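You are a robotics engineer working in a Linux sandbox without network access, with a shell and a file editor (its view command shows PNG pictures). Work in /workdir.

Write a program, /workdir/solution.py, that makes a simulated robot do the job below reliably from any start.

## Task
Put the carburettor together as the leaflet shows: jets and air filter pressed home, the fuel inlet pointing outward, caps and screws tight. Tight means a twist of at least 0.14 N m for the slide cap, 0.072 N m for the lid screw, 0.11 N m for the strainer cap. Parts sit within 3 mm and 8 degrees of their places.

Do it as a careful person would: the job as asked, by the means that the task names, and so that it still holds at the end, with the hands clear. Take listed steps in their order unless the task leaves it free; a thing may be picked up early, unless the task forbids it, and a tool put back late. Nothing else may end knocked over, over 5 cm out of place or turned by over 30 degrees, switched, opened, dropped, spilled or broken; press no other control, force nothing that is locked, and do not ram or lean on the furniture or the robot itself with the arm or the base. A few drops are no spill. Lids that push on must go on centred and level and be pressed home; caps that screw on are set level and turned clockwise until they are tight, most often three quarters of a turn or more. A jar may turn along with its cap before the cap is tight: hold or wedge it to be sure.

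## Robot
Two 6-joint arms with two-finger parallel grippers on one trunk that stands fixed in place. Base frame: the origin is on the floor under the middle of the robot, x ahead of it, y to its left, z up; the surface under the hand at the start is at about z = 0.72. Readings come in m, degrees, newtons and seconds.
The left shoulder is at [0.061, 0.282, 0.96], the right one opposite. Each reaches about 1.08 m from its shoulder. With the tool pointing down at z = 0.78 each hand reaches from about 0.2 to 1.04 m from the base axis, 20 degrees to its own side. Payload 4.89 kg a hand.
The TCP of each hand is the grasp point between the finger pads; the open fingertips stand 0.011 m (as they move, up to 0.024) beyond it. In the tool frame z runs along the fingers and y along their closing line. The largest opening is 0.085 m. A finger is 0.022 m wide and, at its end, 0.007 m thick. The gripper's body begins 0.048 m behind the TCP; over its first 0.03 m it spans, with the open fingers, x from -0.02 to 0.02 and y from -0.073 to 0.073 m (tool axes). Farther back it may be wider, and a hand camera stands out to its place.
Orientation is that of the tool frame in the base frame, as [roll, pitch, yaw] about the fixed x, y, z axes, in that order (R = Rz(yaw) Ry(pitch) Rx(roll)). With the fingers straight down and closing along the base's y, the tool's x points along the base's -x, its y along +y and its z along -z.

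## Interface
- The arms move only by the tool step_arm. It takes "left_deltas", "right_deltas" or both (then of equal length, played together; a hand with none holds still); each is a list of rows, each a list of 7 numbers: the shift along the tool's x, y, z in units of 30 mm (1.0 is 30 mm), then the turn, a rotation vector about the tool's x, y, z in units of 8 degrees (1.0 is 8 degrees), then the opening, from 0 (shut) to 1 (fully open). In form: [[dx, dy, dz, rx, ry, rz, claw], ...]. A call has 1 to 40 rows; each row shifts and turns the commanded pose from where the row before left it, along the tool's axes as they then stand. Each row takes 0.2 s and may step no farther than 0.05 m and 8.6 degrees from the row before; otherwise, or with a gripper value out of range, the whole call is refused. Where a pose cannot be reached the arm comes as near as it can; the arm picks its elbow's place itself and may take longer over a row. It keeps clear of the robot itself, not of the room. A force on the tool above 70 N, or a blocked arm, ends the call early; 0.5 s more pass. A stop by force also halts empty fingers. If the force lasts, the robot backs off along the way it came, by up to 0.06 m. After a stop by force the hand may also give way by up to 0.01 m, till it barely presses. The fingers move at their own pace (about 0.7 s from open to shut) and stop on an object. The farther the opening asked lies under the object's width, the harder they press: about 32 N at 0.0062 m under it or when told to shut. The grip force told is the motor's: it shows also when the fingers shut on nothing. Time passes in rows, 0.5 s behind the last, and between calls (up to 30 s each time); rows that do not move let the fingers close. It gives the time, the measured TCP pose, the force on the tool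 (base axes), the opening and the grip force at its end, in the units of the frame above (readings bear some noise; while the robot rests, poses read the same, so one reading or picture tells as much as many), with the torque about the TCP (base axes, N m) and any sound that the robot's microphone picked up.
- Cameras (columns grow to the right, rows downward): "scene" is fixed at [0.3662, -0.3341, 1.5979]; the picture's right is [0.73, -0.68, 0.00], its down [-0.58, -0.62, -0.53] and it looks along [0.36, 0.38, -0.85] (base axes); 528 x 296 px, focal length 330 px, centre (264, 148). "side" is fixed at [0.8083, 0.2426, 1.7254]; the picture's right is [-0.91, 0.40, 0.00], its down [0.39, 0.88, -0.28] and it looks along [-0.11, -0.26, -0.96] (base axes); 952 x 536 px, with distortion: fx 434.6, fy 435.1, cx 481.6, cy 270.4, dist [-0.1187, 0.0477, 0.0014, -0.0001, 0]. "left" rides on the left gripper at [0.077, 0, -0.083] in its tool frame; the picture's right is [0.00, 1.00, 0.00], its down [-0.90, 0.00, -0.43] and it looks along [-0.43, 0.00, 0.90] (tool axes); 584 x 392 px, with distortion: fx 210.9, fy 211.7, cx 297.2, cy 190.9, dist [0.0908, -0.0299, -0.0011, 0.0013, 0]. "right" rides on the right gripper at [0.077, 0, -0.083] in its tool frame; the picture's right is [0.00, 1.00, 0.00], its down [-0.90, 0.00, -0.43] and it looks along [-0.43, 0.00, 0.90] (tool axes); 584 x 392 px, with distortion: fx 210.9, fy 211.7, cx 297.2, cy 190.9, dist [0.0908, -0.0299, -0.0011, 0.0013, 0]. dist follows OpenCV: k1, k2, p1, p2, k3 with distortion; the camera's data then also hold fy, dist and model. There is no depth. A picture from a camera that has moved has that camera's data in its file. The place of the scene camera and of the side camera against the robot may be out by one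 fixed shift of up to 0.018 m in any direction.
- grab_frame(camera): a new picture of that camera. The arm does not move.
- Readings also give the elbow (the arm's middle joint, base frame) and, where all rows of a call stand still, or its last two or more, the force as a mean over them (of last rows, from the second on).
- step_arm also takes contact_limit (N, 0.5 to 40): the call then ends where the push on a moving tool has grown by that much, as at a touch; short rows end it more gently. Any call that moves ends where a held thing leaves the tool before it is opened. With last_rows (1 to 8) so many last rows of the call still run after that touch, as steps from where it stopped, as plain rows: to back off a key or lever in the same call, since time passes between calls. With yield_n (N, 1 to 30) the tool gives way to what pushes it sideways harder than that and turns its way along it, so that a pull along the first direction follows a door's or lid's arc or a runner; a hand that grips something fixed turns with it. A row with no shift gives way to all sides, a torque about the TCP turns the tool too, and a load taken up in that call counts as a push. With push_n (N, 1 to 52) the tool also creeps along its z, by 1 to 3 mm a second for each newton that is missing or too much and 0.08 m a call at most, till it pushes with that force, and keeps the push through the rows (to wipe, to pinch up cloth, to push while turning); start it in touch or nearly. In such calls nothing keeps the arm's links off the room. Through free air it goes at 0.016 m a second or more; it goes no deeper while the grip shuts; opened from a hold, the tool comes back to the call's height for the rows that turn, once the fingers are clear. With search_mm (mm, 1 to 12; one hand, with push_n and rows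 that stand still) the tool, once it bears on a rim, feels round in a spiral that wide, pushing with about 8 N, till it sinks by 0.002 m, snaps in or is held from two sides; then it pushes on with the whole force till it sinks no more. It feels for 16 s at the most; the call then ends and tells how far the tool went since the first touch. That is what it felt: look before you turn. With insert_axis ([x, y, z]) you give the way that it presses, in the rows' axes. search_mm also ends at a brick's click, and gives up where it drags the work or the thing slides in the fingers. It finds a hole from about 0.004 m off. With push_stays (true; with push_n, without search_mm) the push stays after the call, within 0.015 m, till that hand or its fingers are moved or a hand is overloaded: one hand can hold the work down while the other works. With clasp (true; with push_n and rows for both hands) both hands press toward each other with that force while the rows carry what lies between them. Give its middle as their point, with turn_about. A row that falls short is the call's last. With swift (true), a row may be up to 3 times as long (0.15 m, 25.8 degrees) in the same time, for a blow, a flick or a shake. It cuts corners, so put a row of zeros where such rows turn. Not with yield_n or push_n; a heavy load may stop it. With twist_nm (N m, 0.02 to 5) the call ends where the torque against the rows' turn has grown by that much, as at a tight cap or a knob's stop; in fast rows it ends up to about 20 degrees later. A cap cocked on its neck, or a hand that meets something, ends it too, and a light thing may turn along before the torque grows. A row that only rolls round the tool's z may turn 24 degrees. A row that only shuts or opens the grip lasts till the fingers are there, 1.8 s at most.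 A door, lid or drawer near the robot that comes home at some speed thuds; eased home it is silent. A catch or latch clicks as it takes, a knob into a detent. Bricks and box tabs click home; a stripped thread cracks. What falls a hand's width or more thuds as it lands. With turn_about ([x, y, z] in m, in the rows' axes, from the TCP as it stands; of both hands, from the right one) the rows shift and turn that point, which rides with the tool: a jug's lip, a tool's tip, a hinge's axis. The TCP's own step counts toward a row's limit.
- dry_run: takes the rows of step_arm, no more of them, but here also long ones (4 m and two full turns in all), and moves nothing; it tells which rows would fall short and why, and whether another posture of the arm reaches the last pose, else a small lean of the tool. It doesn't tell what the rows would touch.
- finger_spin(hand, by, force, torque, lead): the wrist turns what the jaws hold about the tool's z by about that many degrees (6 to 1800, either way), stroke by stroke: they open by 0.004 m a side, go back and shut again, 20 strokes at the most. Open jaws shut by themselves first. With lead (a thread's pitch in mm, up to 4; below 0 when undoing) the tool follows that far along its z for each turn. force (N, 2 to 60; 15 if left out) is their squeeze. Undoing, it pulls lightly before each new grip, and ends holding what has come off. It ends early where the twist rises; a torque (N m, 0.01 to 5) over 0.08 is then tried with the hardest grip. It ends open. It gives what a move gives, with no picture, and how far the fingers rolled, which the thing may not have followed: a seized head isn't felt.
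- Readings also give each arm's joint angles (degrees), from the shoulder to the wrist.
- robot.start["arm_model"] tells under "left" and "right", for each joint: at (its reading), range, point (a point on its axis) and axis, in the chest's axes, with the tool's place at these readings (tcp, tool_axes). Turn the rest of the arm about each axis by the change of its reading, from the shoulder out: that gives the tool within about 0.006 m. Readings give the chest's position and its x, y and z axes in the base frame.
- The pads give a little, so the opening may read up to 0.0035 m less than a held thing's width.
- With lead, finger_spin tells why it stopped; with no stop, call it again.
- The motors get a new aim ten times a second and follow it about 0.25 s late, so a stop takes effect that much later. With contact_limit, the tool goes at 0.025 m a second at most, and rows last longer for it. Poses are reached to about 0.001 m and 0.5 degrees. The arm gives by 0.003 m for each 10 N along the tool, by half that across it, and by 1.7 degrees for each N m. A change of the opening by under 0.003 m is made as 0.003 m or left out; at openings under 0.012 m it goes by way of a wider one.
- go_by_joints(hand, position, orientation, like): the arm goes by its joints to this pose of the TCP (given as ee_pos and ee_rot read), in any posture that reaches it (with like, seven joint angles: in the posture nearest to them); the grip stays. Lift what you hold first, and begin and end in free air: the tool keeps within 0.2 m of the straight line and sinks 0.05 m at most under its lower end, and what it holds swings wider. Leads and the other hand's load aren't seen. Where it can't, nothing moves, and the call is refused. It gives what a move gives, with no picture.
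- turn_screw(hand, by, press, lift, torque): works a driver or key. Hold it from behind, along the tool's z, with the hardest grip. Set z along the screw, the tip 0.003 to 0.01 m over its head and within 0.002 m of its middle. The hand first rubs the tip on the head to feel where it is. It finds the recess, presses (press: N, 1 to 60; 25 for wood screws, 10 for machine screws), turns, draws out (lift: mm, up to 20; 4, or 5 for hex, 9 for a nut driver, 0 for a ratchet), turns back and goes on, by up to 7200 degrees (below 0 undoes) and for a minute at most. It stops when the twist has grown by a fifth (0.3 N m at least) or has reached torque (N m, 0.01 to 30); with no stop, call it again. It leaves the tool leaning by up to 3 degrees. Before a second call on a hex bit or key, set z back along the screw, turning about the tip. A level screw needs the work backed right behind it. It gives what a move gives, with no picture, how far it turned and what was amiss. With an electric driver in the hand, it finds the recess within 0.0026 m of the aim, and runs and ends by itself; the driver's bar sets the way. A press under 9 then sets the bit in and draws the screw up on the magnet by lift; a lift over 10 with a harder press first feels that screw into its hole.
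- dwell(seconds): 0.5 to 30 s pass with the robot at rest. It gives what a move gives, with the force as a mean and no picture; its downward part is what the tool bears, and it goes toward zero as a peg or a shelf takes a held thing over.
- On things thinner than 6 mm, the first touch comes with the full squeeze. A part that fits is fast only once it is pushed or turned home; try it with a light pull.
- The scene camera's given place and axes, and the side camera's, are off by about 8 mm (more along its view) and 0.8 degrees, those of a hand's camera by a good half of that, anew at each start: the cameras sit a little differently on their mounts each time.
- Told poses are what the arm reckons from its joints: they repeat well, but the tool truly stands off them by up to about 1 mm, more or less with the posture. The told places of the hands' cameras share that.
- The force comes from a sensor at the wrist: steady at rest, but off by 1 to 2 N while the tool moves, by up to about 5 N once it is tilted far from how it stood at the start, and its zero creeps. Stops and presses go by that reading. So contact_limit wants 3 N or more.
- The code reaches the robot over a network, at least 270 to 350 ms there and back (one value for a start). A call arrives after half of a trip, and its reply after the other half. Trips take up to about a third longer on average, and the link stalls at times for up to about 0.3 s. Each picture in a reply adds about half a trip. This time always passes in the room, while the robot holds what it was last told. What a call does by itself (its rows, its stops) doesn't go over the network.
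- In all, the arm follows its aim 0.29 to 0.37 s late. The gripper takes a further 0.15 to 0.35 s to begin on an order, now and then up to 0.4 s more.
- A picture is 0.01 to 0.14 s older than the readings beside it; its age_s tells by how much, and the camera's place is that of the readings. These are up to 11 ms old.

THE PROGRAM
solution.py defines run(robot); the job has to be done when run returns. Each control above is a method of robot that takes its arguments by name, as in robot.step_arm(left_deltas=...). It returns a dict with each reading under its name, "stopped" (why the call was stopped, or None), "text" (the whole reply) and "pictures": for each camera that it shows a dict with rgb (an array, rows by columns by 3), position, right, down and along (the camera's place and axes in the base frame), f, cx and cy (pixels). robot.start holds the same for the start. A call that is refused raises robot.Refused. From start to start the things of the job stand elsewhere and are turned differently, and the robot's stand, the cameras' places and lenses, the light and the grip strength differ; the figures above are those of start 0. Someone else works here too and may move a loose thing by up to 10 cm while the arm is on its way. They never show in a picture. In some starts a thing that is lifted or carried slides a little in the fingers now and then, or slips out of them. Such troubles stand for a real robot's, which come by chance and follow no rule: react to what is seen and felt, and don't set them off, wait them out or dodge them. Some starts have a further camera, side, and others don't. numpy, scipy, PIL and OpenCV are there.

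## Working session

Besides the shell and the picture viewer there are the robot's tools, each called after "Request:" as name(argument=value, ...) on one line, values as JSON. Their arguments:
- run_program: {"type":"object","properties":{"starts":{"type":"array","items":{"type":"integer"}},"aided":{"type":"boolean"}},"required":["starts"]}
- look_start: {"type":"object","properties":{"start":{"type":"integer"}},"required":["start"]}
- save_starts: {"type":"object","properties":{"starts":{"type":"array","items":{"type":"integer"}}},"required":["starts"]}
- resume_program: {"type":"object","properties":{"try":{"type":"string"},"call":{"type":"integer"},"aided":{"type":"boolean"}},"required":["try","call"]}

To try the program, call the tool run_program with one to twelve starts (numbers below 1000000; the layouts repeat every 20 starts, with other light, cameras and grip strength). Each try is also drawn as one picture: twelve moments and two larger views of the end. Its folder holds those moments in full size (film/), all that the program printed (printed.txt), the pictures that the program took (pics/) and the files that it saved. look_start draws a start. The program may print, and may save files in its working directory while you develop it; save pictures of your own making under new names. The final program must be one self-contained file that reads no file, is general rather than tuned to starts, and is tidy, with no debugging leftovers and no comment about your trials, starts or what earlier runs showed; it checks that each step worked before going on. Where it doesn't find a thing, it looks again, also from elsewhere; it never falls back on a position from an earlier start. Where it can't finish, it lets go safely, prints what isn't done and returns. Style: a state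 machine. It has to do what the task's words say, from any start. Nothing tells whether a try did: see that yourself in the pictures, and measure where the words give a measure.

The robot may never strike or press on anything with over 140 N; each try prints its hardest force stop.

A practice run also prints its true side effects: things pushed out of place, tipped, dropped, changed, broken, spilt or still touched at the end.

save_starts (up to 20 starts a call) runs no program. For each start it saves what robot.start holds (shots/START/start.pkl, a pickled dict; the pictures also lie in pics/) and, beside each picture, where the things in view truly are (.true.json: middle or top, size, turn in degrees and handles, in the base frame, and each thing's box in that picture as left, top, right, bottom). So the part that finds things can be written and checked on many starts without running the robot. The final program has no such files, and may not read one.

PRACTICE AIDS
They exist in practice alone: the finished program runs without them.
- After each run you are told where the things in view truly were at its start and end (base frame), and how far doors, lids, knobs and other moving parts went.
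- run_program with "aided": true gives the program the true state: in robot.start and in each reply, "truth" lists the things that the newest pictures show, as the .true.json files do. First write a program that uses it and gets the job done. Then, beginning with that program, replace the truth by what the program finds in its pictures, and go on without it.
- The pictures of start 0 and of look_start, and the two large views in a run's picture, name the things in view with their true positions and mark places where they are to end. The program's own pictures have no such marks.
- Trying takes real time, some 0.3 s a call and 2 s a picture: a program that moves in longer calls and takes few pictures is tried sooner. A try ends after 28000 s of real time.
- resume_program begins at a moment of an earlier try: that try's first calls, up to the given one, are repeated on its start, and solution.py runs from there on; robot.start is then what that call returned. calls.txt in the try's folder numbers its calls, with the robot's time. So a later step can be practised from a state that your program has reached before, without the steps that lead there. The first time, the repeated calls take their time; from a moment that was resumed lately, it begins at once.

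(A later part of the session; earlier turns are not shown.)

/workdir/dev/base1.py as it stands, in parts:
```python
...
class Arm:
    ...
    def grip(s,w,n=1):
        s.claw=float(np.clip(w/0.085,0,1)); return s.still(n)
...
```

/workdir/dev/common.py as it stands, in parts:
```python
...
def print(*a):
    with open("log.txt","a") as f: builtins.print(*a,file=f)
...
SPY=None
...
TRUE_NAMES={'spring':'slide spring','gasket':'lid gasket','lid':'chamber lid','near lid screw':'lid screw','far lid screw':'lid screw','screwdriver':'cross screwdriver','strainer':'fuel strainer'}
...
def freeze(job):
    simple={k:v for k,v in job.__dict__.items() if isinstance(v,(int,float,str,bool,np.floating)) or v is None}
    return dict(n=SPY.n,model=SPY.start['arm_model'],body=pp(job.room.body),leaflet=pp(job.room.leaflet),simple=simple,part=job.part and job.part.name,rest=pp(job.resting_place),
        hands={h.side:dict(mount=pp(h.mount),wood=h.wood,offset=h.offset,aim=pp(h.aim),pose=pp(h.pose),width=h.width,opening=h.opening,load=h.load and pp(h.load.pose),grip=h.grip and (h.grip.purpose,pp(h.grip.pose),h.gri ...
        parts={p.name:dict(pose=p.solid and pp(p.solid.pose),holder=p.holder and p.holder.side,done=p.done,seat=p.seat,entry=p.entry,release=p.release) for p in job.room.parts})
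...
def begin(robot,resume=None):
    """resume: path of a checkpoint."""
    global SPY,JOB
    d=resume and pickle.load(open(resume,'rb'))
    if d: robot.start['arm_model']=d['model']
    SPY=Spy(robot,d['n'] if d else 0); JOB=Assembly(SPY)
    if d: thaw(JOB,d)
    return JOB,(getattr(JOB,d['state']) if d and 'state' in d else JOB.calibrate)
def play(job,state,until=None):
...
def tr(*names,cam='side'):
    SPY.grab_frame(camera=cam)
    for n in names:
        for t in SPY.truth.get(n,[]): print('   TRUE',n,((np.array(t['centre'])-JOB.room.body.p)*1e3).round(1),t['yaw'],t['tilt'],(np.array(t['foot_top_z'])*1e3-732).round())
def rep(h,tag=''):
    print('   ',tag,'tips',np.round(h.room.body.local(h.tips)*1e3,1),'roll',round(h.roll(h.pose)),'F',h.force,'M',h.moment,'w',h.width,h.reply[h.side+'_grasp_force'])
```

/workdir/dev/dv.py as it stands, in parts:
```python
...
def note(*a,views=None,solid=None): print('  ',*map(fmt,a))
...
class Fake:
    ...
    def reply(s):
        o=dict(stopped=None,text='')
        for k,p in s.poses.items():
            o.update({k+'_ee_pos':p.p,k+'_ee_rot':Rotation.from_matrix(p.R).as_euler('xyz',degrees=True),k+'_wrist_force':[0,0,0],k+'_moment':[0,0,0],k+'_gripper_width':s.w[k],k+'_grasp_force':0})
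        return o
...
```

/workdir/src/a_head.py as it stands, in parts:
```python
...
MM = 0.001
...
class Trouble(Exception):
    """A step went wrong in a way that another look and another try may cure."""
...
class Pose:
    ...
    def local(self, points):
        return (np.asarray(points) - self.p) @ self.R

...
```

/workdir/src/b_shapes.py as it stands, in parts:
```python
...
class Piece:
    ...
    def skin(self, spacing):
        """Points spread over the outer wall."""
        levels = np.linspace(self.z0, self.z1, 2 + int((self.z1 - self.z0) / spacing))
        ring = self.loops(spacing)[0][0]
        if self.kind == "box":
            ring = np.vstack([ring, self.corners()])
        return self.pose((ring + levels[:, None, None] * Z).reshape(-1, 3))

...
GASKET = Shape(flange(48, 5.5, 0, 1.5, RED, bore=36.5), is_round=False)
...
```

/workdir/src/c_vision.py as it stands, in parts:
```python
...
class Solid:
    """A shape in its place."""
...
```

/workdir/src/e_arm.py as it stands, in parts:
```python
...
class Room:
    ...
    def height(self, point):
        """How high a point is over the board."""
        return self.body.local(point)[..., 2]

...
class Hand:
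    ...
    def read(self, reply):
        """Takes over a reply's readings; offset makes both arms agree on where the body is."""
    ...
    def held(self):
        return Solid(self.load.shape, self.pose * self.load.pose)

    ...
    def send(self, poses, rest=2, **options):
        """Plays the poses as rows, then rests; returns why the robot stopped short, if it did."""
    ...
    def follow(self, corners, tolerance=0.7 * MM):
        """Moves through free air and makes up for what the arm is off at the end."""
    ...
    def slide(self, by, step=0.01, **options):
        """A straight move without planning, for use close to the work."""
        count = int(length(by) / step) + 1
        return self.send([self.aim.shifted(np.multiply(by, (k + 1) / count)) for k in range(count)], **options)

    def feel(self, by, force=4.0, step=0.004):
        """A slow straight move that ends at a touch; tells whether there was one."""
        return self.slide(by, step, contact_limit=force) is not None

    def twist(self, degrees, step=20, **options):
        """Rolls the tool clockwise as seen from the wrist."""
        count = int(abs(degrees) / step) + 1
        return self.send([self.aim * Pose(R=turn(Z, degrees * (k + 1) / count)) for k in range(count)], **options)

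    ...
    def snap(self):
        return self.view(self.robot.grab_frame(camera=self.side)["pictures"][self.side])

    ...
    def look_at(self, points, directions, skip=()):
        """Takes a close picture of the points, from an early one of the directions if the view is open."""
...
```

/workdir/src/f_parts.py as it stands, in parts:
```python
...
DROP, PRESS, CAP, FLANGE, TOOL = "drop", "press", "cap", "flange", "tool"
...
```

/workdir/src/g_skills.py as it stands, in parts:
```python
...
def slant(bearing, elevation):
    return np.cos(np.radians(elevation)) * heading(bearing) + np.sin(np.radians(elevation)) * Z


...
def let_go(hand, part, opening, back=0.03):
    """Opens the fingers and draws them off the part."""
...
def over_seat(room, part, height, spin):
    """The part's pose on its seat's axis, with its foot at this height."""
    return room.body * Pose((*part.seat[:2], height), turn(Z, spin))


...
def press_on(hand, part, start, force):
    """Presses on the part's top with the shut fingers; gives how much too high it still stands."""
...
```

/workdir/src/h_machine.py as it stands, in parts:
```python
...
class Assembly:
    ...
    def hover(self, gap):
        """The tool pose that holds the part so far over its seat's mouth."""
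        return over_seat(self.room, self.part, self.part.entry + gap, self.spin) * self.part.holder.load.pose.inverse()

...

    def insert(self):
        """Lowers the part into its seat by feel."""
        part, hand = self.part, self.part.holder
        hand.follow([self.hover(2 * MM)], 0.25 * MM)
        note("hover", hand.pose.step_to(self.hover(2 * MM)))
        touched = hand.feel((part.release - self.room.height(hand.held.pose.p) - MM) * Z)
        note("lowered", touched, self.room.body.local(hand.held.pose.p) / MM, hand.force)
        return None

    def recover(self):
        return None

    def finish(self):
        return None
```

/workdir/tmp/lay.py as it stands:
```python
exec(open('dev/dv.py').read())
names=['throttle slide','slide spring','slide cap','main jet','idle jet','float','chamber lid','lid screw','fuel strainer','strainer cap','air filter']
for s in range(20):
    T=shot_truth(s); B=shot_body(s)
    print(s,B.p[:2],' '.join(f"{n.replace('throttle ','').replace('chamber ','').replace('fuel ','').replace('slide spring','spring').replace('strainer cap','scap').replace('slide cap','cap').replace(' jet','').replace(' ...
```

```bash
cd /workdir && cat dev/common.py dev/dv.py dev/mk.sh dev/sheet.py dev/e9.py; ls runs; ls runs/018_start7 | head -80
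```

```text
import pickle,os,time,builtins,glob
def print(*a):
    with open("log.txt","a") as f: builtins.print(*a,file=f)
np.set_printoptions(precision=4,suppress=True,linewidth=190)
class Spy:
    """Counts calls and keeps the newest truth."""
    def __init__(s,robot,n=0): s.r=robot; s.n=n; s.start=robot.start; s.Refused=robot.Refused; s.truth={}; s.t0=time.time(); s.clock=0
    def __getattr__(s,name):
        f=getattr(s.r,name)
        def g(**k):
            s.n+=1; o=f(**k); s.last=o; s.clock=o.get('clock',s.clock)
            if name=='grab_frame' and 'truth' in o:
                T={}
                for t in o['truth']: T.setdefault(t['name'],[]).append(t)
                s.truth=T
            ex=[l for l in extra(o) if l.strip() and 'changed by as much as was asked' not in l]
            if ex and name!='grab_frame': print(f'      [{s.n} {name}]',' | '.join(l[:400] for l in ex))
            return o
        return g
SPY=None
def extra(o):
    return [l for l in o['text'].split('\n') if not l.startswith(('left_','right_','chest','clock','left joints','right joints'))]
TRUE_NAMES={'spring':'slide spring','gasket':'lid gasket','lid':'chamber lid','near lid screw':'lid screw','far lid screw':'lid screw','screwdriver':'cross screwdriver','strainer':'fuel strainer'}
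SHAPE_NAMES={SLIDE:'throttle slide',SPRING:'slide spring',SLIDE_CAP:'slide cap',MAIN_JET:'main jet',IDLE_JET:'idle jet',FLOAT:'float',GASKET:'lid gasket',LID:'chamber lid',SCREW:'lid screw',SCREWDRIVER:'cross screwdriver',STRAINER:'fuel strainer',STRAINER_CAP:'strainer cap',FILTER:'air filter'}
def crop(v,mid,half=0.025,size=200,solid=None,gamma=0.8):
    mid=np.array(mid); d=unit(mid-v.pose.p); ex=unit(np.cross(v.pose.R[:,1],d)); ey=np.cross(d,ex); res=2*half/size
    t=(np.arange(size)-size/2)*res; px=v.project(mid+t[None,:,None]*ex+t[:,None,None]*ey).astype(np.float32)
    im=cv2.remap(v.rgb,px,None,cv2.INTER_CUBIC)[:,:,::-1]; im=(255*(im/255.)**gamma).astype(np.uint8).copy()
    if solid is not None:
        o=visible_outline(v,solid); r=solid.pose(o.points)-v.pose.p; Q=v.pose.p+r*(dot(mid-v.pose.p,d)/dot(r,d))[:,None]-mid
        for x,y,k in zip(Q@ex/res+size/2,Q@ey/res+size/2,o.outer): cv2.circle(im,(int(round(x)),int(round(y))),0,(255,0,255) if k==0 else (0,255,0),-1)
    return im
def fmt(x):
    if isinstance(x,np.ndarray) and x.shape==(6,): return f'{(x[:3]*1e3).round(1)}mm {np.degrees(x[3:]).round(1)}deg'
    if isinstance(x,np.ndarray): return str(x.round(2))
    if isinstance(x,(float,np.floating)): return f'{x:.2f}'
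    return str(x)
def note(*a,views=None,solid=None):
    tail=''
    if solid is not None and SPY.truth.get(SHAPE_NAMES.get(solid.shape)):
        t=min(SPY.truth[SHAPE_NAMES[solid.shape]],key=lambda t:length(t['centre']-solid.middle))
        tail=f" | err {((solid.middle-t['centre'])*1e3).round(1)} tilt {angle(solid.pose.axis,Z):.0f}/{t['tilt']}"
    print(f'   {SPY.n}:',*map(fmt,a),tail)
    if views and solid is not None:
        name=f'n{SPY.n:04d}_{a[0]}'
        cv2.imwrite(name+'.png',np.hstack([crop(v,solid.middle,max(solid.shape.reach*1.4,0.018),220,solid) for v in views]))
        pickle.dump(dict(views=[pack(v) for v in views],shape=SHAPE_NAMES.get(solid.shape),pose=(solid.pose.p,solid.pose.R),job=freeze(JOB)),open(name+'.pkl','wb'))
def pack(view):
    return dict(png=cv2.imencode('.png',view.rgb)[1],told=(view.told.p,view.told.R),pose=(view.pose.p,view.pose.R),focal=view.focal,centre=view.centre,lens=view.lens,wood=view.wood,
        tool=(view.fingers.pose.p,view.fingers.pose.R),width=view.width)
def pp(p): return None if p is None else (p.p,p.R)
def up(p): return None if p is None else Pose(*p)
def freeze(job):
    simple={k:v for k,v in job.__dict__.items() if isinstance(v,(int,float,str,bool,np.floating)) or v is None}
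    return dict(n=SPY.n,model=SPY.start['arm_model'],body=pp(job.room.body),leaflet=pp(job.room.leaflet),simple=simple,part=job.part and job.part.name,rest=pp(job.resting_place),
        hands={h.side:dict(mount=pp(h.mount),wood=h.wood,offset=h.offset,aim=pp(h.aim),pose=pp(h.pose),width=h.width,opening=h.opening,load=h.load and pp(h.load.pose),grip=h.grip and (h.grip.purpose,pp(h.grip.pose),h.grip.width,h.grip.cost,h.grip.opening,h.grip.grounded)) for h in job.hands},
        parts={p.name:dict(pose=p.solid and pp(p.solid.pose),holder=p.holder and p.holder.side,done=p.done,seat=p.seat,entry=p.entry,release=p.release) for p in job.room.parts})
def thaw(job,d):
    job.room.body,job.room.leaflet=up(d['body']),up(d['leaflet']); job.__dict__.update(d['simple']); job.resting_place=up(d.get('rest'))
    H={h.side:h for h in job.hands}
    for p in job.room.parts:
        e=d['parts'][p.name]; p.solid=e['pose'] and Solid(p.shape,up(e['pose'])); p.holder=e['holder'] and H[e['holder']]; p.done=e['done']
        if p.fit==TOOL: p.seat,p.entry,p.release=e['seat'],e['entry'],e['release']
        if p.name==d['part']: job.part=p
    for h in job.hands:
        e=d['hands'][h.side]; h.mount,h.wood,h.offset,h.opening=up(e['mount']),e['wood'],e['offset'],e['opening']
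        h.read(SPY.start); h.aim=up(e['aim'])
        h.load=e['load'] and Solid(job.part.shape,up(e['load']))
        if e['grip']: g=e['grip']; h.grip=Grip(g[0],up(g[1]),*g[2:])
JOB=None
def begin(robot,resume=None):
    """resume: path of a checkpoint."""
    global SPY,JOB
    d=resume and pickle.load(open(resume,'rb'))
    if d: robot.start['arm_model']=d['model']
    SPY=Spy(robot,d['n'] if d else 0); JOB=Assembly(SPY)
    if d: thaw(JOB,d)
    return JOB,(getattr(JOB,d['state']) if d and 'state' in d else JOB.calibrate)
def play(job,state,until=None):
    step=job.step
    while state:
        name=state.__name__
        if until and until(job,name): break
        d=freeze(job); d['state']=name; pickle.dump(d,open(f'c{SPY.n:04d}.pkl','wb'))
        print(f'{SPY.n} {name} {job.part.name if job.part else ""}  t={SPY.clock:.0f} real={time.time()-SPY.t0:.0f}')
        state=step(state)
    d=freeze(job); d['state']=state.__name__ if state else None; pickle.dump(d,open(f'c{SPY.n:04d}.pkl','wb')); print('END',SPY.n,d['state'],f'real={time.time()-SPY.t0:.0f}')
def tr(*names,cam='side'):
    SPY.grab_frame(camera=cam)
    for n in names:
        for t in SPY.truth.get(n,[]): print('   TRUE',n,((np.array(t['centre'])-JOB.room.body.p)*1e3).round(1),t['yaw'],t['tilt'],(np.array(t['foot_top_z'])*1e3-732).round())
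def rep(h,tag=''):
    print('   ',tag,'tips',np.round(h.room.body.local(h.tips)*1e3,1),'roll',round(h.roll(h.pose)),'F',h.force,'M',h.moment,'w',h.width,h.reply[h.side+'_grasp_force'])
import sys,pickle,glob,json,time,builtins
import numpy as np
for _f in sorted(glob.glob('/workdir/src/[a-y]_*.py'))+['/workdir/dev/common.py']: exec(compile(open(_f).read(),_f,'exec'))
print=builtins.print
def note(*a,views=None,solid=None): print('  ',*map(fmt,a))
def shot_truth(s):
    th={}
    for f in glob.glob(f'/workdir/shots/{s%20}/pics/*.true.json'):
        for t in json.load(open(f))['things']: th.setdefault(t['name'],{})[tuple(t['centre'])]=t
    return {k:list(v.values()) for k,v in th.items()}
def shot_body(s):
    g=shot_truth(s)['lid gasket'][0]['centre']; return Pose([g[0]-.05,g[1]-.225,.732])
def show(im,name='tmp/a.png'): cv2.imwrite('/workdir/'+name,im)
def tile(ims,cols):
    h=max(i.shape[0] for i in ims); w=max(i.shape[1] for i in ims)
    ims=[np.pad(i,((0,h-i.shape[0]),(0,w-i.shape[1]),(0,0))) for i in ims]
    while len(ims)%cols: ims.append(ims[0]*0)
    return np.vstack([np.hstack(ims[i:i+cols]) for i in range(0,len(ims),cols)])
def unpack(d):
    told=Pose(*d['told']); rgb=d['rgb'] if 'rgb' in d else cv2.imdecode(d['png'],1)
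    pic=dict(rgb=rgb,position=told.p,right=told.R[:,0],down=told.R[:,1],along=told.R[:,2],f=d['focal'][0],fy=d['focal'][1],cx=d['centre'][0],cy=d['centre'][1],dist=d['lens'])
    return View(pic,told.inverse()*Pose(*d['pose']),d['wood'],Pose(*d['tool']),d['width'])
def load_view(f): return unpack(pickle.load(open(f,'rb')))
def load_run(s,run='014'):
    d=pickle.load(open(f'/workdir/runs/{run}_start{s}/state.pkl','rb'))
    return Pose(*d['body']),[load_view(f) for f in sorted(glob.glob(f'/workdir/runs/{run}_start{s}/survey_*.pkl'))]
def near_views(views,p,n=4):
    p=np.array(p); return sorted([v for v in views if v.sees(p[None])[0]],key=lambda v:length(v.pose.p-p))[:n]
class Fake:
    """A robot that goes wherever it is told."""
    Refused=ValueError
    def __init__(s,d):
        s.poses={k:Pose(e['pose'][0]-e['offset'],e['pose'][1]) for k,e in d['hands'].items()}; s.w={k:e['width'] for k,e in d['hands'].items()}
        s.start=dict(s.reply(),arm_model=d['model']); s.start['chest position']=[0,0,.96]
    def reply(s):
        o=dict(stopped=None,text='')
        for k,p in s.poses.items():
            o.update({k+'_ee_pos':p.p,k+'_ee_rot':Rotation.from_matrix(p.R).as_euler('xyz',degrees=True),k+'_wrist_force':[0,0,0],k+'_moment':[0,0,0],k+'_gripper_width':s.w[k],k+'_grasp_force':0})
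        return o
    def step_arm(s,**k):
        for side in s.poses:
            for r in k.get(side+'_deltas',[]):
                s.poses[side]=s.poses[side]*Pose(np.array(r[:3])*.03,Rotation.from_rotvec(np.array(r[3:6])*8,degrees=True).as_matrix())
                if r[6]>0: s.w[side]=r[6]*.085
        return s.reply()
def offline(f):
    d=pickle.load(open('/workdir/runs/'+f+'.pkl','rb')); n=d if 'job' in d else None; d=d.get('job',d)
    global SPY,JOB
    r=Fake(d); SPY=Spy(r); JOB=Assembly(r); thaw(JOB,d)
    if n:
        shape=[k for k,v in SHAPE_NAMES.items() if v==n['shape']][0]
        return JOB,[unpack(v) for v in n['views']],Solid(shape,Pose(*n['pose']))
    return JOB
#!/bin/bash
cd /workdir; cat src/[a-y]_*.py dev/common.py "$@" > solution.py; python3 -m py_compile solution.py && rm -rf __pycache__
import sys,cv2,numpy as np
# sheet.py out cols scale crop(x0,y0,x1,y1|-) files...
out,cols,sc,crop=sys.argv[1],int(sys.argv[2]),float(sys.argv[3]),sys.argv[4]
ims=[]
for f in sys.argv[5:]:
    im=cv2.imread(f)
    if crop!='-':
        a=[int(x) for x in crop.split(',')]; im=im[a[1]:a[3],a[0]:a[2]]
    im=cv2.resize(im,None,fx=sc,fy=sc,interpolation=cv2.INTER_CUBIC if sc>1 else cv2.INTER_AREA)
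    cv2.putText(im,f.split('/')[-1][:-4],(3,14),0,0.5,(0,255,255),1); ims.append(im)
h=max(i.shape[0] for i in ims); w=max(i.shape[1] for i in ims)
ims=[np.pad(i,((0,h-i.shape[0]),(0,w-i.shape[1]),(0,0))) for i in ims]
while len(ims)%cols: ims.append(ims[0]*0)
cv2.imwrite(out,np.vstack([np.hstack(ims[i:i+cols]) for i in range(0,len(ims),cols)]))
def run(robot):
    d=pickle.load(open('/workdir/tmp/state_7.pkl','rb')); robot.start['arm_model']=d['model']
    job,_=begin(robot); SPY.n=308; room=job.room; room.body=B=Pose(*d['body'])
    for h in job.hands:
        m,h.wood,h.offset=d['hands'][h.side]; h.mount=Pose(*m); h.read(robot.start); h.aim=h.pose; h.opening=min(h.width,FULL_OPENING)
    room.leaflet=B*Pose((0.1445,0.047,-0.012),turn(Y,30))
    for p in room.parts:
        if p.name in ('throttle slide','spring','slide cap','float','gasket'): p.done=True; p.solid=Solid(p.shape,B*Pose(p.seat))
    play(job,job.survey)
002_start4
003_start7
004_start7
005_start4
006_start0
007_start0
008_start7
009_start7
010_start7
011_start7
012_start7
013_start7
014_start1
014_start10
014_start12
014_start17
014_start3
014_start4
015_start7
016_start7
017_start7
018_start7
c0308.pkl
c0344.pkl
c0350.pkl
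c0362.pkl
c0368.pkl
c0375.pkl
c0384.pkl
calls.txt
film
film.png
log.txt
n0350_locate.pkl
n0350_locate.png
n0375_locate.pkl
n0375_locate.png
pics
printed.txt
solution.py
```

```bash
cd /workdir && cat runs/018_start7/log.txt; cat > dev/e10.py <<'EOF'
def run(robot): play(*begin(robot,'/workdir/runs/018_start7/c0384.pkl'))
EOF
dev/mk.sh dev/e10.py; python3 tmp/lay.py | head -60
```

```text
308 survey   t=0 real=0
   344: survey screwdriver 0.17 [-111.41 -234.98   12.72]  | err [-0.7  0.  -2.7] tilt 87/0
   344: survey air filter 0.38 [  -0.98 -313.09   21.5 ]  | err [0.  0.3 0.1] tilt 0/0
   344: survey lid 0.45 [-26.88 366.14  16.23]  | err [-0.3  0.4 -0.2] tilt 0/0
   344: survey strainer cap 0.47 [-78.94 150.48   9.5 ]  | err [0.4 0.6 0.1] tilt 0/0
   344: survey main jet 0.31 [ -22.09 -185.81    5.  ]  | err [-0.5  0.5 -0.4] tilt 84/84
   344: survey strainer 0.22 [132.41 154.29  -3.35]  | err [  50.8 -149.9  -13.8] tilt 73/0
   344: survey idle jet 0.25 [ 110.26 -203.51    3.86]  | err [-1.1  1.3 -0.6] tilt 90/90
   344: survey near lid screw 0.28 [ 57.57 372.84   3.68]  | err [-0.9  0.4  0.2] tilt 80/80
   344: survey far lid screw 0.26 [ 62.47 351.2    3.72]  | err [0.1 0.8 0.3] tilt 80/80
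344 choose   t=722 real=53
344 locate main jet  t=722 real=53
   350: locate 3 0.36 0.00 0.31  | err [-0.3  0.7 -0.4] tilt 84/84
350 pick main jet  t=767 real=64
   351: grip right rough 49.00 2.05 0.00 True 
   357: pre-grasp 0.00 0.00 
   358: approach True -2.02 
362 carry main jet  t=797 real=75
362 set_aside main jet  t=797 real=75
368 locate main jet  t=812 real=81
   375: locate 3 0.37 0.00 0.55  | err [-0.7  0.3 -0.4] tilt 84/84
375 pick main jet  t=833 real=89
   375: grip right passing 10.30 0.82 7.96 True 
   379: pre-grasp 0.00 0.00 
   380: approach True -1.19 
384 carry main jet  t=852 real=99
384 hand_over main jet  t=852 real=99
hand_over: the hands cannot meet
384 recover main jet  t=852 real=117
END 384 None real=117
0 [0.74 0.05] slide:45,-216 spring:117,-166 cap:105,-249 main:77,-116 idle:30,-137 float:104,36 lid:40,299 scr:-51,-134/-68,199 strainer:-94,-23 scap:23,357 filter:-22,-333
1 [0.69 0.15] slide:101,-64 spring:25,-185 cap:-108,-94 main:31,-214 idle:104,-170 float:110,-11 lid:34,321 scr:13,406T/-97,57 strainer:-53,269 scap:-35,380 filter:-21,-301
2 [0.74 0.05] slide:37,-129 spring:94,21 cap:-43,-209 main:109,-196 idle:121,-83 float:3,164 lid:99,333 scr:-101,120/-19,280 strainer:-49,214 scap:18,432t180T filter:13,-333
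3 [0.69 0.15] slide:82,-187 spring:99,-25 cap:53,-364 main:103,-145 idle:143,-71T float:105,165 lid:48,379 scr:-26,318/126,306t128T strainer:97,296 scap:-108,220 filter:-21,-339
4 [0.69 0.05] slide:102,87 spring:-6,-163 cap:135,-254t26T main:112,-111 idle:51,-133 float:89,154 lid:137,318t22T scr:-65,184/-106,180 strainer:51,307 scap:-43,385 filter:33,-331
5 [0.64 0.15] slide:33,-161 spring:100,-119 cap:98,-253 main:92,-57 idle:95,15 float:-24,219 lid:40,299 scr:-70,115/25,370 strainer:119,296 scap:-92,221 filter:5,-342
6 [0.64 0.05] slide:104,-78 spring:98,-145 cap:-50,-323 main:20,-183 idle:106,-116 float:41,161 lid:-83,152 scr:-99,260/-89,66 strainer:-105,-22 scap:50,324 filter:30,-364
7 [0.64 0.1 ] slide:111,-134 spring:99,-52 cap:86,-285 main:-21,-186 idle:112,-204 float:29,138 lid:-28,366 scr:61,351/57,373 strainer:81,305 scap:-80,150 filter:0,-313
8 [0.69 0.1 ] slide:44,-121 spring:106,-107 cap:91,-286 main:30,-173 idle:10,-140 float:14,138 lid:30,400t22T scr:-105,-4/-66,252 strainer:-105,173 scap:106,355 filter:14,-275
9 [0.69 0.05] slide:92,-218 spring:93,23 cap:14,-259 main:-3,-114 idle:91,-5 float:93,-136 lid:104,311 scr:67,386/-1,267 strainer:-56,348 scap:-1,356 filter:17,-345
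10 [0.64 0.15] slide:119,27 spring:136,-25t67T cap:34,-275 main:32,-192 idle:104,-78 float:-7,134 lid:53,370 scr:-74,202/-37,341 strainer:-24,414t90T scap:-69,240 filter:5,-349
11 [0.69 0.05] slide:-28,-156 spring:82,-119 cap:97,-283 main:130,105T idle:112,-191 float:29,161 lid:38,345 scr:-71,-167/-13,287 strainer:-109,116 scap:101,295 filter:-10,-317
12 [0.74 0.05] slide:111,-165 spring:21,-167 cap:-55,-211 main:21,-216 idle:105,-113 float:2,155 lid:30,318 scr:133,284T/-54,309 strainer:-94,-7 scap:-45,370 filter:-13,-303
13 [0.69 0.05] slide:107,-102 spring:-26,-129 cap:105,-290 main:115,-152 idle:93,-200 float:30,169 lid:-14,380 scr:18,295/145,299T strainer:-84,109 scap:89,336 filter:-9,-345
14 [0.74 0.1 ] slide:100,-107 spring:26,-191 cap:133,-261t29T main:39,-148 idle:-15,-157 float:102,150 lid:72,363 scr:55,303/80,278 strainer:15,305 scap:-71,181 filter:-28,-348
15 [0.64 0.05] slide:37,-139 spring:-25,-113 cap:118,-258 main:6,-178 idle:112,-188 float:49,124 lid:60,371 scr:-110,107/133,337T strainer:-67,137 scap:60,285 filter:10,-350
16 [0.74 0.05] slide:24,-120 spring:118,-66 cap:53,-367 main:98,76 idle:25,-206 float:9,128 lid:77,345 scr:-84,116/-69,261 strainer:-3,382 scap:-56,321 filter:-41,-364
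17 [0.74 0.05] slide:103,-192 spring:109,-131 cap:48,-328 main:-19,-115 idle:-22,117 float:32,140 lid:88,302 scr:-94,197/77,367 strainer:44,405t90T scap:-29,432t180T filter:-47,-302
18 [0.69 0.1 ] slide:103,84 spring:87,-209 cap:138,-316T main:-26,-164 idle:107,-105 float:-13,164 lid:35,322 scr:75,387/-46,362 strainer:-57,297 scap:-108,110 filter:31,-362
19 [0.74 0.05] slide:77,-141 spring:136,-206t90T cap:100,-294 main:38,-132 idle:-28,-152 float:113,-64 lid:140,313t14T scr:-105,179/-105,104 strainer:-95,-63 scap:-55,324 filter:-9,-245
```

Request:
resume_program(try="018_start7", call=384, aided=true)

```text
start 7: the program crashed; ended at 852 s after 0 calls; force stops 0; side effects: cb main jet is still touched; picture: runs/019_start7/film.png
truly, at the start (base frame, m): throttle slide middle [0.751, -0.034, 0.75], turned 150.0 degrees; slide spring middle [0.739, 0.048, 0.748], turned -102.0 degrees; float middle [0.669, 0.238, 0.749], turned -136.0 degrees; lid gasket middle [0.69, 0.325, 0.745], turned -90.0 degrees; chamber lid middle [0.612, 0.466, 0.748], turned 121.0 degrees; fuel strainer middle [0.721, 0.405, 0.742], turned 147.0 degrees; slide cap middle [0.726, -0.185, 0.743], turned 61.0 degrees; main jet middle [0.619, -0.086, 0.737], turned -62.0 degrees; idle jet middle [0.752, -0.104, 0.736], turned 23.0 degrees; air filter middle [0.64, -0.213, 0.753], turned -15.0 degrees; lid screw middle [0.701, 0.451, 0.735], turned 104.0 degrees; lid screw middle [0.697, 0.473, 0.735], turned 51.0 degrees; strainer cap middle [0.56, 0.25, 0.741], turned -24.0 degrees; carburettor body middle [0.64, 0.1, 0.775], turned -90.0 degrees; carburettor board middle [0.625, 0.1, 0.739], turned -90.0 degrees; leaflet middle [0.881, 0.147, 0.853],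 turned -90.0 degrees
truly, at the end (base frame, m): float middle [0.64, 0.154, 0.789], turned -47.0 degrees; lid gasket middle [0.64, 0.154, 0.807], turned -89.0 degrees; chamber lid middle [0.612, 0.466, 0.748], turned 121.0 degrees; fuel strainer middle [0.721, 0.405, 0.742], turned 147.0 degrees; slide cap middle [0.64, 0.1, 0.821], turned 64.0 degrees; main jet middle [0.591, -0.151, 0.767], turned -68.0 degrees; idle jet middle [0.752, -0.104, 0.736], turned 23.0 degrees; air filter middle [0.64, -0.213, 0.753], turned -15.0 degrees; lid screw middle [0.701, 0.451, 0.735], turned 104.0 degrees; lid screw middle [0.697, 0.473, 0.735], turned 51.0 degrees; strainer cap middle [0.56, 0.25, 0.741], turned -24.0 degrees; cross screwdriver middle [0.53, -0.135, 0.747], turned -90.0 degrees; carburettor board middle [0.625, 0.1, 0.739], turned -90.0 degrees; carburettor body middle [0.64, 0.1, 0.775], turned -90.0 degrees; leaflet middle [0.881, 0.147, 0.853], turned -90.0 degrees
Traceback (most recent call last):
  File "solution.py", line 1845, in run
    def run(robot): play(*begin(robot,'/workdir/runs/018_start7/c0384.pkl'))
                          ~~~~~^^^^^^^^^^^^^^^^^^^^^^^^^^^^^^^^^^^^^^^^^^^^
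  File "solution.py", line 1829, in begin
    return JOB,(getattr(JOB,d['state']) if d and 'state' in d else JOB.calibrate)
                ~~~~~~~^^^^^^^^^^^^^^^^
TypeError: attribute name must be string, not 'NoneType'
```

```bash
cd /workdir && python3 - <<'EOF'
s=open('dev/common.py').read()
s=s.replace("def begin(robot,resume=None):","def begin(robot,resume=None,state=None):")
s=s.replace("    if d: robot.start['arm_model']=d['model']\n","    if d: robot.start['arm_model']=d['model']\n    if state: d['state']=state\n")
s=s.replace("        d=freeze(job); d['state']=name; pickle.dump(d,open(f'c{SPY.n:04d}.pkl','wb'))\n","        d=freeze(job); d['state']=name\n        if not os.path.exists(f'c{SPY.n:04d}.pkl'): pickle.dump(d,open(f'c{SPY.n:04d}.pkl','wb'))\n")
s=s.replace("d['state']=state.__name__ if state else None; pickle.dump(d,open(f'c{SPY.n:04d}.pkl','wb'));","d['state']=state.__name__ if state else None; os.path.exists(f'c{SPY.n:04d}.pkl') or pickle.dump(d,open(f'c{SPY.n:04d}.pkl','wb'));")
open('dev/common.py','w').write(s)
EOF
cat > dev/e10.py <<'EOF'
def run(robot): play(*begin(robot,'/workdir/runs/018_start7/c0384.pkl','hand_over'))
EOF
dev/mk.sh dev/e10.py
```

```text
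(no output)
```

Request:
resume_program(try="018_start7", call=384, aided=true)

```text
start 7: the program ran to its end; ended at 938 s after 31 calls; force stops 0; side effects: cb main jet is still touched; picture: runs/020_start7/film.png
truly, at the start (base frame, m): throttle slide middle [0.751, -0.034, 0.75], turned 150.0 degrees; slide spring middle [0.739, 0.048, 0.748], turned -102.0 degrees; float middle [0.669, 0.238, 0.749], turned -136.0 degrees; lid gasket middle [0.69, 0.325, 0.745], turned -90.0 degrees; chamber lid middle [0.612, 0.466, 0.748], turned 121.0 degrees; fuel strainer middle [0.721, 0.405, 0.742], turned 147.0 degrees; slide cap middle [0.726, -0.185, 0.743], turned 61.0 degrees; main jet middle [0.619, -0.086, 0.737], turned -62.0 degrees; idle jet middle [0.752, -0.104, 0.736], turned 23.0 degrees; air filter middle [0.64, -0.213, 0.753], turned -15.0 degrees; lid screw middle [0.701, 0.451, 0.735], turned 104.0 degrees; lid screw middle [0.697, 0.473, 0.735], turned 51.0 degrees; strainer cap middle [0.56, 0.25, 0.741], turned -24.0 degrees; carburettor body middle [0.64, 0.1, 0.775], turned -90.0 degrees; carburettor board middle [0.625, 0.1, 0.739], turned -90.0 degrees; leaflet middle [0.881, 0.147, 0.853], turned -90.0 degrees
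truly, at the end (base frame, m): float middle [0.64, 0.154, 0.789], turned -47.0 degrees; lid gasket middle [0.64, 0.154, 0.807], turned -89.0 degrees; chamber lid middle [0.612, 0.466, 0.748], turned 121.0 degrees; fuel strainer middle [0.721, 0.405, 0.742], turned 147.0 degrees; slide cap middle [0.64, 0.1, 0.821], turned 64.0 degrees; main jet middle [0.655, 0.066, 0.815], turned -162.0 degrees; idle jet middle [0.752, -0.104, 0.736], turned 23.0 degrees; air filter middle [0.64, -0.213, 0.753], turned -15.0 degrees; lid screw middle [0.701, 0.451, 0.735], turned 104.0 degrees; lid screw middle [0.697, 0.473, 0.735], turned 51.0 degrees; strainer cap middle [0.56, 0.25, 0.741], turned -24.0 degrees; carburettor body middle [0.64, 0.1, 0.775], turned -90.0 degrees; carburettor board middle [0.625, 0.1, 0.739], turned -90.0 degrees; leaflet middle [0.881, 0.147, 0.853], turned -90.0 degrees; cross screwdriver middle [0.53, -0.135, 0.747], turned -90.0 degrees; old engine middle [0.636, -0.656, 0.852], turned -90.0 degrees
```

```bash
cd /workdir && cat runs/020_start7/log.txt; ls runs/020_start7; python3 dev/sheet.py tmp/a.png 2 1.5 - runs/020_start7/n*.png
```

```text
384 hand_over main jet  t=0 real=0
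   395: passing 2 0.84 [0.6 0.3 1.6]mm [-0.5  0.1 -0. ]deg  | err [ 0.2  1.3 -1.1] tilt 43/43
   398: taker False [-0.04  0.19  0.06] 
403 align main jet  t=903 real=25
   409: held 2 0.70 [-1.3  0.3 -1.1]mm [-0.5 -0.6  0. ]deg  | err [-1.5  0.4 -0.5] tilt 1/1
410 insert main jet  t=930 real=39
   414: hover [-0.2 -0.1 -0.4]mm [-0.2 -0.2  0. ]deg 
   415: lowered True [ 14.05 -33.84  64.34] [-0.1 -0.5  0.4] 
END 415 None real=42
c0384.pkl
c0403.pkl
c0410.pkl
c0415.pkl
calls.txt
film
film.png
log.txt
n0395_passing.pkl
n0395_passing.png
n0409_held.pkl
n0409_held.png
pics
printed.txt
solution.py
```

View /workdir/tmp/a.png

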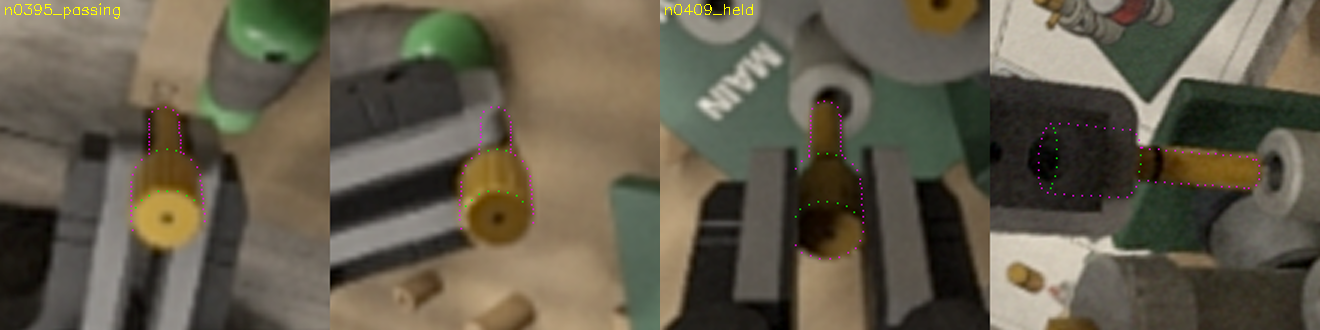

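```bash
cd /workdir && cat > dev/e11.py <<'EOF'
def run(robot):
    job,_=begin(robot,'/workdir/runs/020_start7/c0415.pkl','insert')
    part=job.part; h=part.holder; room=job.room
    print(room.body.p, room.body.R)
    h.aim=h.pose
    rep(h); h.snap()
    h.send([],6,push_n=8,search_mm=3)
    print(h.reply['text'])
    rep(h); print(room.body.local(h.held.pose.p)*1e3); tr('main jet'); h.snap()
    h.aim=h.pose
    t=h.feel((part.release-room.height(h.held.pose.p))*Z,8); print(t)
    rep(h); print(room.body.local(h.held.pose.p)*1e3); tr('main jet'); h.snap()
    for f in (10,10,10):
        t=h.feel(-0.012*Z,f); print(t)
        rep(h); print(room.body.local(h.held.pose.p)*1e3); tr('main jet'); h.snap()
    let_go(h,part,0.02); tr('main jet')
    press_on(h,part,0.09,38); tr('main jet')
    h.look_at(part.solid.skin[::20],[slant(-90,30)])
EOF
dev/mk.sh dev/e11.py
```

```text
(no output)
```

Request:
resume_program(try="020_start7", call=415, aided=true)

```text
start 7: the program ran to its end; ended at 978 s after 27 calls; force stops 0; side effects: none; picture: runs/021_start7/film.png
truly, at the start (base frame, m): throttle slide middle [0.751, -0.034, 0.75], turned 150.0 degrees; slide spring middle [0.739, 0.048, 0.748], turned -102.0 degrees; float middle [0.669, 0.238, 0.749], turned -136.0 degrees; lid gasket middle [0.69, 0.325, 0.745], turned -90.0 degrees; chamber lid middle [0.612, 0.466, 0.748], turned 121.0 degrees; fuel strainer middle [0.721, 0.405, 0.742], turned 147.0 degrees; slide cap middle [0.726, -0.185, 0.743], turned 61.0 degrees; main jet middle [0.619, -0.086, 0.737], turned -62.0 degrees; idle jet middle [0.752, -0.104, 0.736], turned 23.0 degrees; air filter middle [0.64, -0.213, 0.753], turned -15.0 degrees; lid screw middle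 [0.701, 0.451, 0.735], turned 104.0 degrees; lid screw middle [0.697, 0.473, 0.735], turned 51.0 degrees; strainer cap middle [0.56, 0.25, 0.741], turned -24.0 degrees; carburettor body middle [0.64, 0.1, 0.775], turned -90.0 degrees; carburettor board middle [0.625, 0.1, 0.739], turned -90.0 degrees; leaflet middle [0.881, 0.147, 0.853], turned -90.0 degrees
truly, at the end (base frame, m): float middle [0.64, 0.154, 0.789], turned -47.0 degrees; lid gasket middle [0.641, 0.154, 0.807], turned -89.0 degrees; chamber lid middle [0.612, 0.466, 0.748], turned 121.0 degrees; fuel strainer middle [0.721, 0.405, 0.742], turned 147.0 degrees; slide cap middle [0.64, 0.1, 0.821], turned 64.0 degrees; main jet middle [0.654, 0.066, 0.793], turned -162.0 degrees; idle jet middle [0.752, -0.104, 0.736], turned 23.0 degrees; air filter middle [0.64, -0.213, 0.753], turned -15.0 degrees; lid screw middle [0.701, 0.451, 0.735], turned 104.0 degrees; lid screw middle [0.697, 0.473, 0.735], turned 51.0 degrees; strainer cap middle [0.56, 0.25, 0.741], turned -24.0 degrees; carburettor body middle [0.64, 0.1, 0.775], turned -90.0 degrees; carburettor board middle [0.625, 0.1, 0.739], turned -90.0 degrees; leaflet middle [0.881, 0.147, 0.853], turned -90.0 degrees; cross screwdriver middle [0.53, -0.135, 0.747], turned -90.0 degrees; old engine middle [0.636, -0.656, 0.852], turned -90.0 degrees
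```

```bash
cd /workdir && d=$(ls -d runs/* | tail -1); cat $d/log.txt | grep -v '^left_\|^right_\|^chest'; ls $d/pics
```

```text
[0.6399 0.1004 0.7316] [[ 1.     -0.0036 -0.    ]
 [ 0.0036  1.      0.    ]
 [ 0.     -0.      1.    ]]
     tips [ 15.7 -34.4  91.1] roll -25 F [-0.1 -0.5  0.4] M [ 0.03  0.06 -0.01] w 0.0108 28.9
      [417 step_arm] the left tool went since the first touch: [-0.0011, 0.0, -0.0214] | stopped in row 6 (left hand): it sank and bears again, or is held from two sides; the commanded pose is now the measured one
clock: 943.2
left joints allow a turn about the tool's z of: [150.0, -200.0]
the left tool went since the first touch: [-0.0011, 0.0, -0.0214]
stopped in row 6 (left hand): it sank and bears again, or is held from two sides; the commanded pose is now the measured one
     tips [ 14.8 -34.4  69.8] roll -25 F [ 0.6 -0.1  1.6] M [0.04 0.1  0.  ] w 0.0108 28.6
[ 13.2691 -33.7964  42.724 ]
   TRUE main jet [ 14.1 -34.4  62.4] -162.0 1 [43. 80.]
False
     tips [ 15.  -34.4  74.4] roll -25 F [ 0.2 -0.5 -1. ] M [ 0.05  0.02 -0.01] w 0.0108 29.0
[ 13.4692 -33.7972  47.324 ]
   TRUE main jet [ 14.1 -34.4  66.4] -161.0 1 [48. 85.]
True
     tips [ 14.8 -34.4  69.9] roll -25 F [ 0.2 -0.4  1.5] M [ 0.03  0.02 -0.01] w 0.0108 28.7
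[ 13.2691 -33.7964  42.824 ]
   TRUE main jet [ 14.1 -34.4  62.4] -161.0 1 [43. 80.]
True
     tips [ 14.9 -34.4  69.9] roll -25 F [ 0.7 -0.5  1.4] M [0.07 0.11 0.  ] w 0.0108 29.0
[ 13.3691 -33.7967  42.824 ]
   TRUE main jet [ 14.1 -34.4  62.4] -161.0 1 [43. 80.]
True
     tips [ 14.9 -34.4  69.9] roll -25 F [0.  0.2 1.5] M [-0.02  0.01 -0.01] w 0.0108 28.8
[ 13.3691 -33.7967  42.824 ]
   TRUE main jet [ 14.1 -34.4  62.4] -161.0 1 [43. 80.]
   TRUE main jet [ 14.1 -34.4  62.4] -162.0 0 [43. 80.]
      [438 step_arm] heard: snap
   438: press 0.99 -0.11 [-0.5  0.1  3.6] 0.0], [-0.0001, 0.0, 1.0]]
heard: snap
stopped in row 11 (left hand): the force on the tool changed by as much as was asked; the commanded pose now lies on the row's line, as far along as the tool got 
   TRUE main jet [ 14.1 -34.4  61.4] -162.0 0 [42. 79.]
481_left.json
481_left.png
483_side.json
483_side.png
485_left.json
485_left.png
487_side.json
487_side.png
488_left.json
488_left.png
490_side.json
490_side.png
491_left.json
491_left.png
493_side.json
493_side.png
494_left.json
494_left.png
496_side.json
496_side.png
497_left.json
497_left.png
500_side.json
500_side.png
506_side.json
506_side.png
508_left.json
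508_left.png
```

```bash
cd /workdir
python3 - <<'EOF'
s=open('/workdir/src/h_machine.py').read()
i=s.index("    def insert(self):")
s=s[:i]+'''    def insert(self):
        """Lowers the part into its seat by feel."""
        part, hand = self.part, self.part.holder

        def above_release():
            return self.room.height(hand.held.pose.p) - part.release

        slack = 0.4 * (part.entry - part.release) if part.shape is not GASKET else 1.5 * MM
        hand.follow([self.hover(2 * MM)], 0.25 * MM)
        touched = hand.feel(-(above_release() + 1.5 * MM) * Z)
        note("lowered", touched, self.room.body.local(hand.held.pose.p) / MM, hand.force)
        if above_release() > slack and part.shape is not GASKET:
            hand.search(6)
            note("searched", self.room.body.local(hand.held.pose.p) / MM, hand.force)
        if above_release() > slack:
            hand.slide(0.02 * Z)
            raise Trouble(f"the {part.name} does not go in")
        return self.screw_on if part.fit == CAP else self.release

    def release(self):
        part, hand = self.part, self.part.holder
        let_go(hand, part, hand.grip.width + 5 * MM, 0.02)
        part.solid = Solid(part.shape, over_seat(self.room, part, part.seat[2], self.spin))
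        self.worker = hand.side
        return self.press_home

    def press_home(self):
        """Feels whether the part has gone all the way down; a push fit is pressed until it has."""
        part, hand = self.part, self.hands[self.worker == "left"]
        excess = press_on(hand, part, part.crown + 8 * MM, 38 if part.fit == PRESS else 4)
        tr(TRUE_NAMES.get(part.name, part.name))
        part.done = True
        return self.choose

    def screw_on(self):
        return None

    def recover(self):
        return None

    def finish(self):
        return None
'''
open('/workdir/src/h_machine.py','w').write(s)
s=open('/workdir/src/e_arm.py').read()
s=s.replace('''    def twist(self, degrees''','''    def search(self, force, radius=3):
        """Feels round for the hole that the held part bears beside, and pushes it in."""
        self.send([], 6, push_n=force, search_mm=radius)
        self.aim = self.pose

    def twist(self, degrees''')
open('/workdir/src/e_arm.py','w').write(s)
EOF
cat > dev/e10.py <<'EOF'
def run(robot): play(*begin(robot,'/workdir/runs/020_start7/c0410.pkl'),until=lambda j,s: j.part.name=='lid' and s=='insert')
EOF
dev/mk.sh dev/e10.py
```

```text
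(no output)
```

Request:
resume_program(try="020_start7", call=410, aided=true)

```text
start 7: the program ran to its end; ended at 1012 s after 32 calls; force stops 0; side effects: none; picture: runs/022_start7/film.png
truly, at the start (base frame, m): throttle slide middle [0.751, -0.034, 0.75], turned 150.0 degrees; slide spring middle [0.739, 0.048, 0.748], turned -102.0 degrees; float middle [0.669, 0.238, 0.749], turned -136.0 degrees; lid gasket middle [0.69, 0.325, 0.745], turned -90.0 degrees; chamber lid middle [0.612, 0.466, 0.748], turned 121.0 degrees; fuel strainer middle [0.721, 0.405, 0.742], turned 147.0 degrees; slide cap middle [0.726, -0.185, 0.743], turned 61.0 degrees; main jet middle [0.619, -0.086, 0.737], turned -62.0 degrees; idle jet middle [0.752, -0.104, 0.736], turned 23.0 degrees; air filter middle [0.64, -0.213, 0.753], turned -15.0 degrees; lid screw middle [0.701, 0.451, 0.735], turned 104.0 degrees; lid screw middle [0.697, 0.473, 0.735], turned 51.0 degrees; strainer cap middle [0.56, 0.25, 0.741], turned -24.0 degrees; carburettor body middle [0.64, 0.1, 0.775], turned -90.0 degrees; carburettor board middle [0.625, 0.1, 0.739], turned -90.0 degrees; leaflet middle [0.881, 0.147, 0.853], turned -90.0 degrees
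truly, at the end (base frame, m): float middle [0.64, 0.154, 0.789], turned -47.0 degrees; lid gasket middle [0.641, 0.154, 0.807], turned -89.0 degrees; chamber lid middle [0.612, 0.466, 0.748], turned 121.0 degrees; fuel strainer middle [0.721, 0.405, 0.742], turned 147.0 degrees; slide cap middle [0.64, 0.1, 0.821], turned 64.0 degrees; main jet middle [0.654, 0.066, 0.793], turned -161.0 degrees; idle jet middle [0.754, -0.108, 0.736], turned 26.0 degrees; air filter middle [0.64, -0.213, 0.753], turned -15.0 degrees; lid screw middle [0.701, 0.451, 0.735], turned 104.0 degrees; lid screw middle [0.697, 0.473, 0.735], turned 51.0 degrees; strainer cap middle [0.56, 0.25, 0.741], turned -24.0 degrees; cross screwdriver middle [0.53, -0.135, 0.747], turned -90.0 degrees; carburettor body middle [0.64, 0.1, 0.775], turned -90.0 degrees; carburettor board middle [0.625, 0.1, 0.739], turned -90.0 degrees; leaflet middle [0.881, 0.147, 0.853], turned -90.0 degrees; mudguard middle [0.803, -0.548, 0.789], turned -90.0 degrees
```

```bash
cd /workdir && d=$(ls -d runs/* | tail -1); cat $d/log.txt | cut -c1-260; python3 dev/sheet.py tmp/a.png 2 1 - $d/n*.png
```

```text
410 insert main jet  t=0 real=0
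   415: lowered True [ 14.57 -34.16  64.62] [-0.6 -0.4  0.5] 
      [416 step_arm] the left tool went since the first touch: [-0.0012, 0.0002, -0.0219] | stopped in row 6 (left hand): it sank and bears again, or is held from two sides; the commanded pose is now the measured one
   416: searched [ 13.63 -33.79  42.62] [-0.3 -0.1  1.4] 
416 release main jet  t=943 real=6
418 press_home main jet  t=947 real=8
      [422 step_arm] heard: snap
   422: press 0.89 -0.21 [-0.3 -0.4  2.8] 0.0], [-0.0001, 0.0, 1.0]]
heard: snap
stopped in row 11 (left hand): the force on the tool changed by as much as was asked; the commanded pose now lies on the row's line, as far along as the tool got 
   TRUE main jet [ 14.1 -34.4  61.4] -161.0 0 [42. 79.]
424 choose main jet  t=958 real=14
424 locate idle jet  t=958 real=14
   431: locate 3 0.36 0.86 1.43  | err [ 0.1  0.8 -0.5] tilt 90/90
431 pick idle jet  t=983 real=24
   431: grip right passing 16.00 0.03 0.00 True 
   437: pre-grasp 0.90 0.66 
   438: approach True -0.55 
      [442 step_arm] stopped in row 6 (right hand): the held thing left the tool; the commanded pose is now the measured one
pick: the idle jet did not come up
442 recover idle jet  t=1012 real=34
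END 442 None real=34
```

```bash
cd /workdir && d=runs/022_start7; tail -12 $d/calls.txt | cut -c1-300; ls $d/film $d/pics; python3 dev/sheet.py tmp/a.png 2 2 150,120,450,330 $(ls $d/pics/*right.png | tail -2); cp $d/n0431_locate.png tmp/b.png
```

```text
431 983.3 s grab_frame
432 986.7 s step_arm
433 995.9 s step_arm
434 998.7 s step_arm
435 1000.3 s step_arm
436 1001.9 s step_arm
437 1002.2 s grab_frame
438 1004.8 s step_arm
439 1006.4 s step_arm
440 1008.4 s step_arm
441 1009.7 s step_arm
442 1011.5 s step_arm
runs/022_start7/film:
00_850s.png
01_850s.png
02_896s.png
03_896s.png
04_896s.png
05_945s.png
06_945s.png
07_996s.png
08_996s.png
09_996s.png
10_1012s.png
11_1012s.png

runs/022_start7/pics:
490_side.json
490_side.png
493_right.json
493_right.png
495_right.json
495_right.png
497_right.json
497_right.png
504_right.json
504_right.png
```

View /workdir/tmp/a.png

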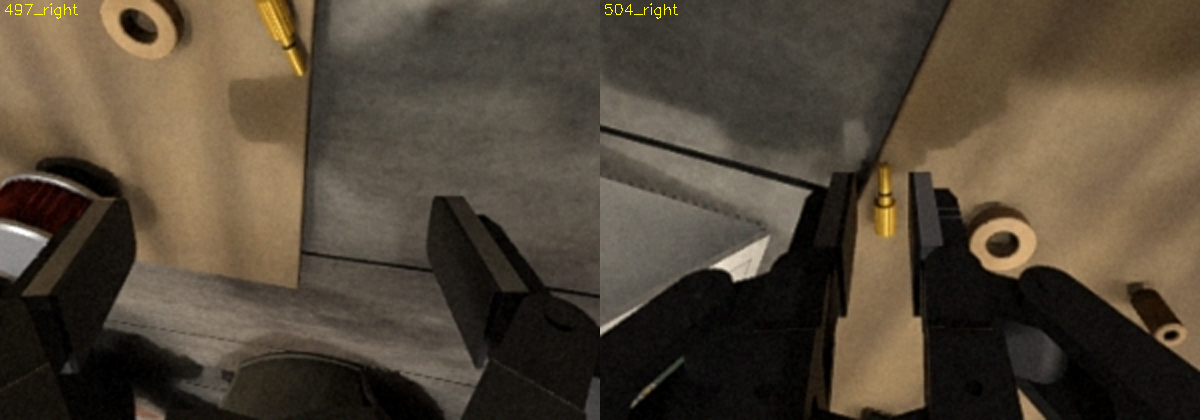

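View /workdir/tmp/b.png

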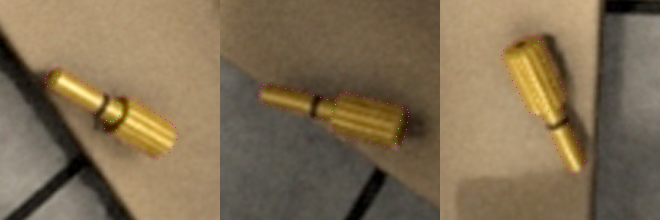

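```bash
cd /workdir && cat > dev/e11.py <<'EOF'
def run(robot):
    job,_=begin(robot,'/workdir/runs/022_start7/c0431.pkl'); SPY.n=441
    part=job.part; h=job.hands[0]; room=job.room
    h.aim=h.pose; h.opening=0
    rep(h); h.snap(); tr('idle jet')
    for k in range(8):
        print(h.slide(0.005*Z)); rep(h); h.snap(); tr('idle jet')
EOF
dev/mk.sh dev/e11.py
```

```text
(no output)
```

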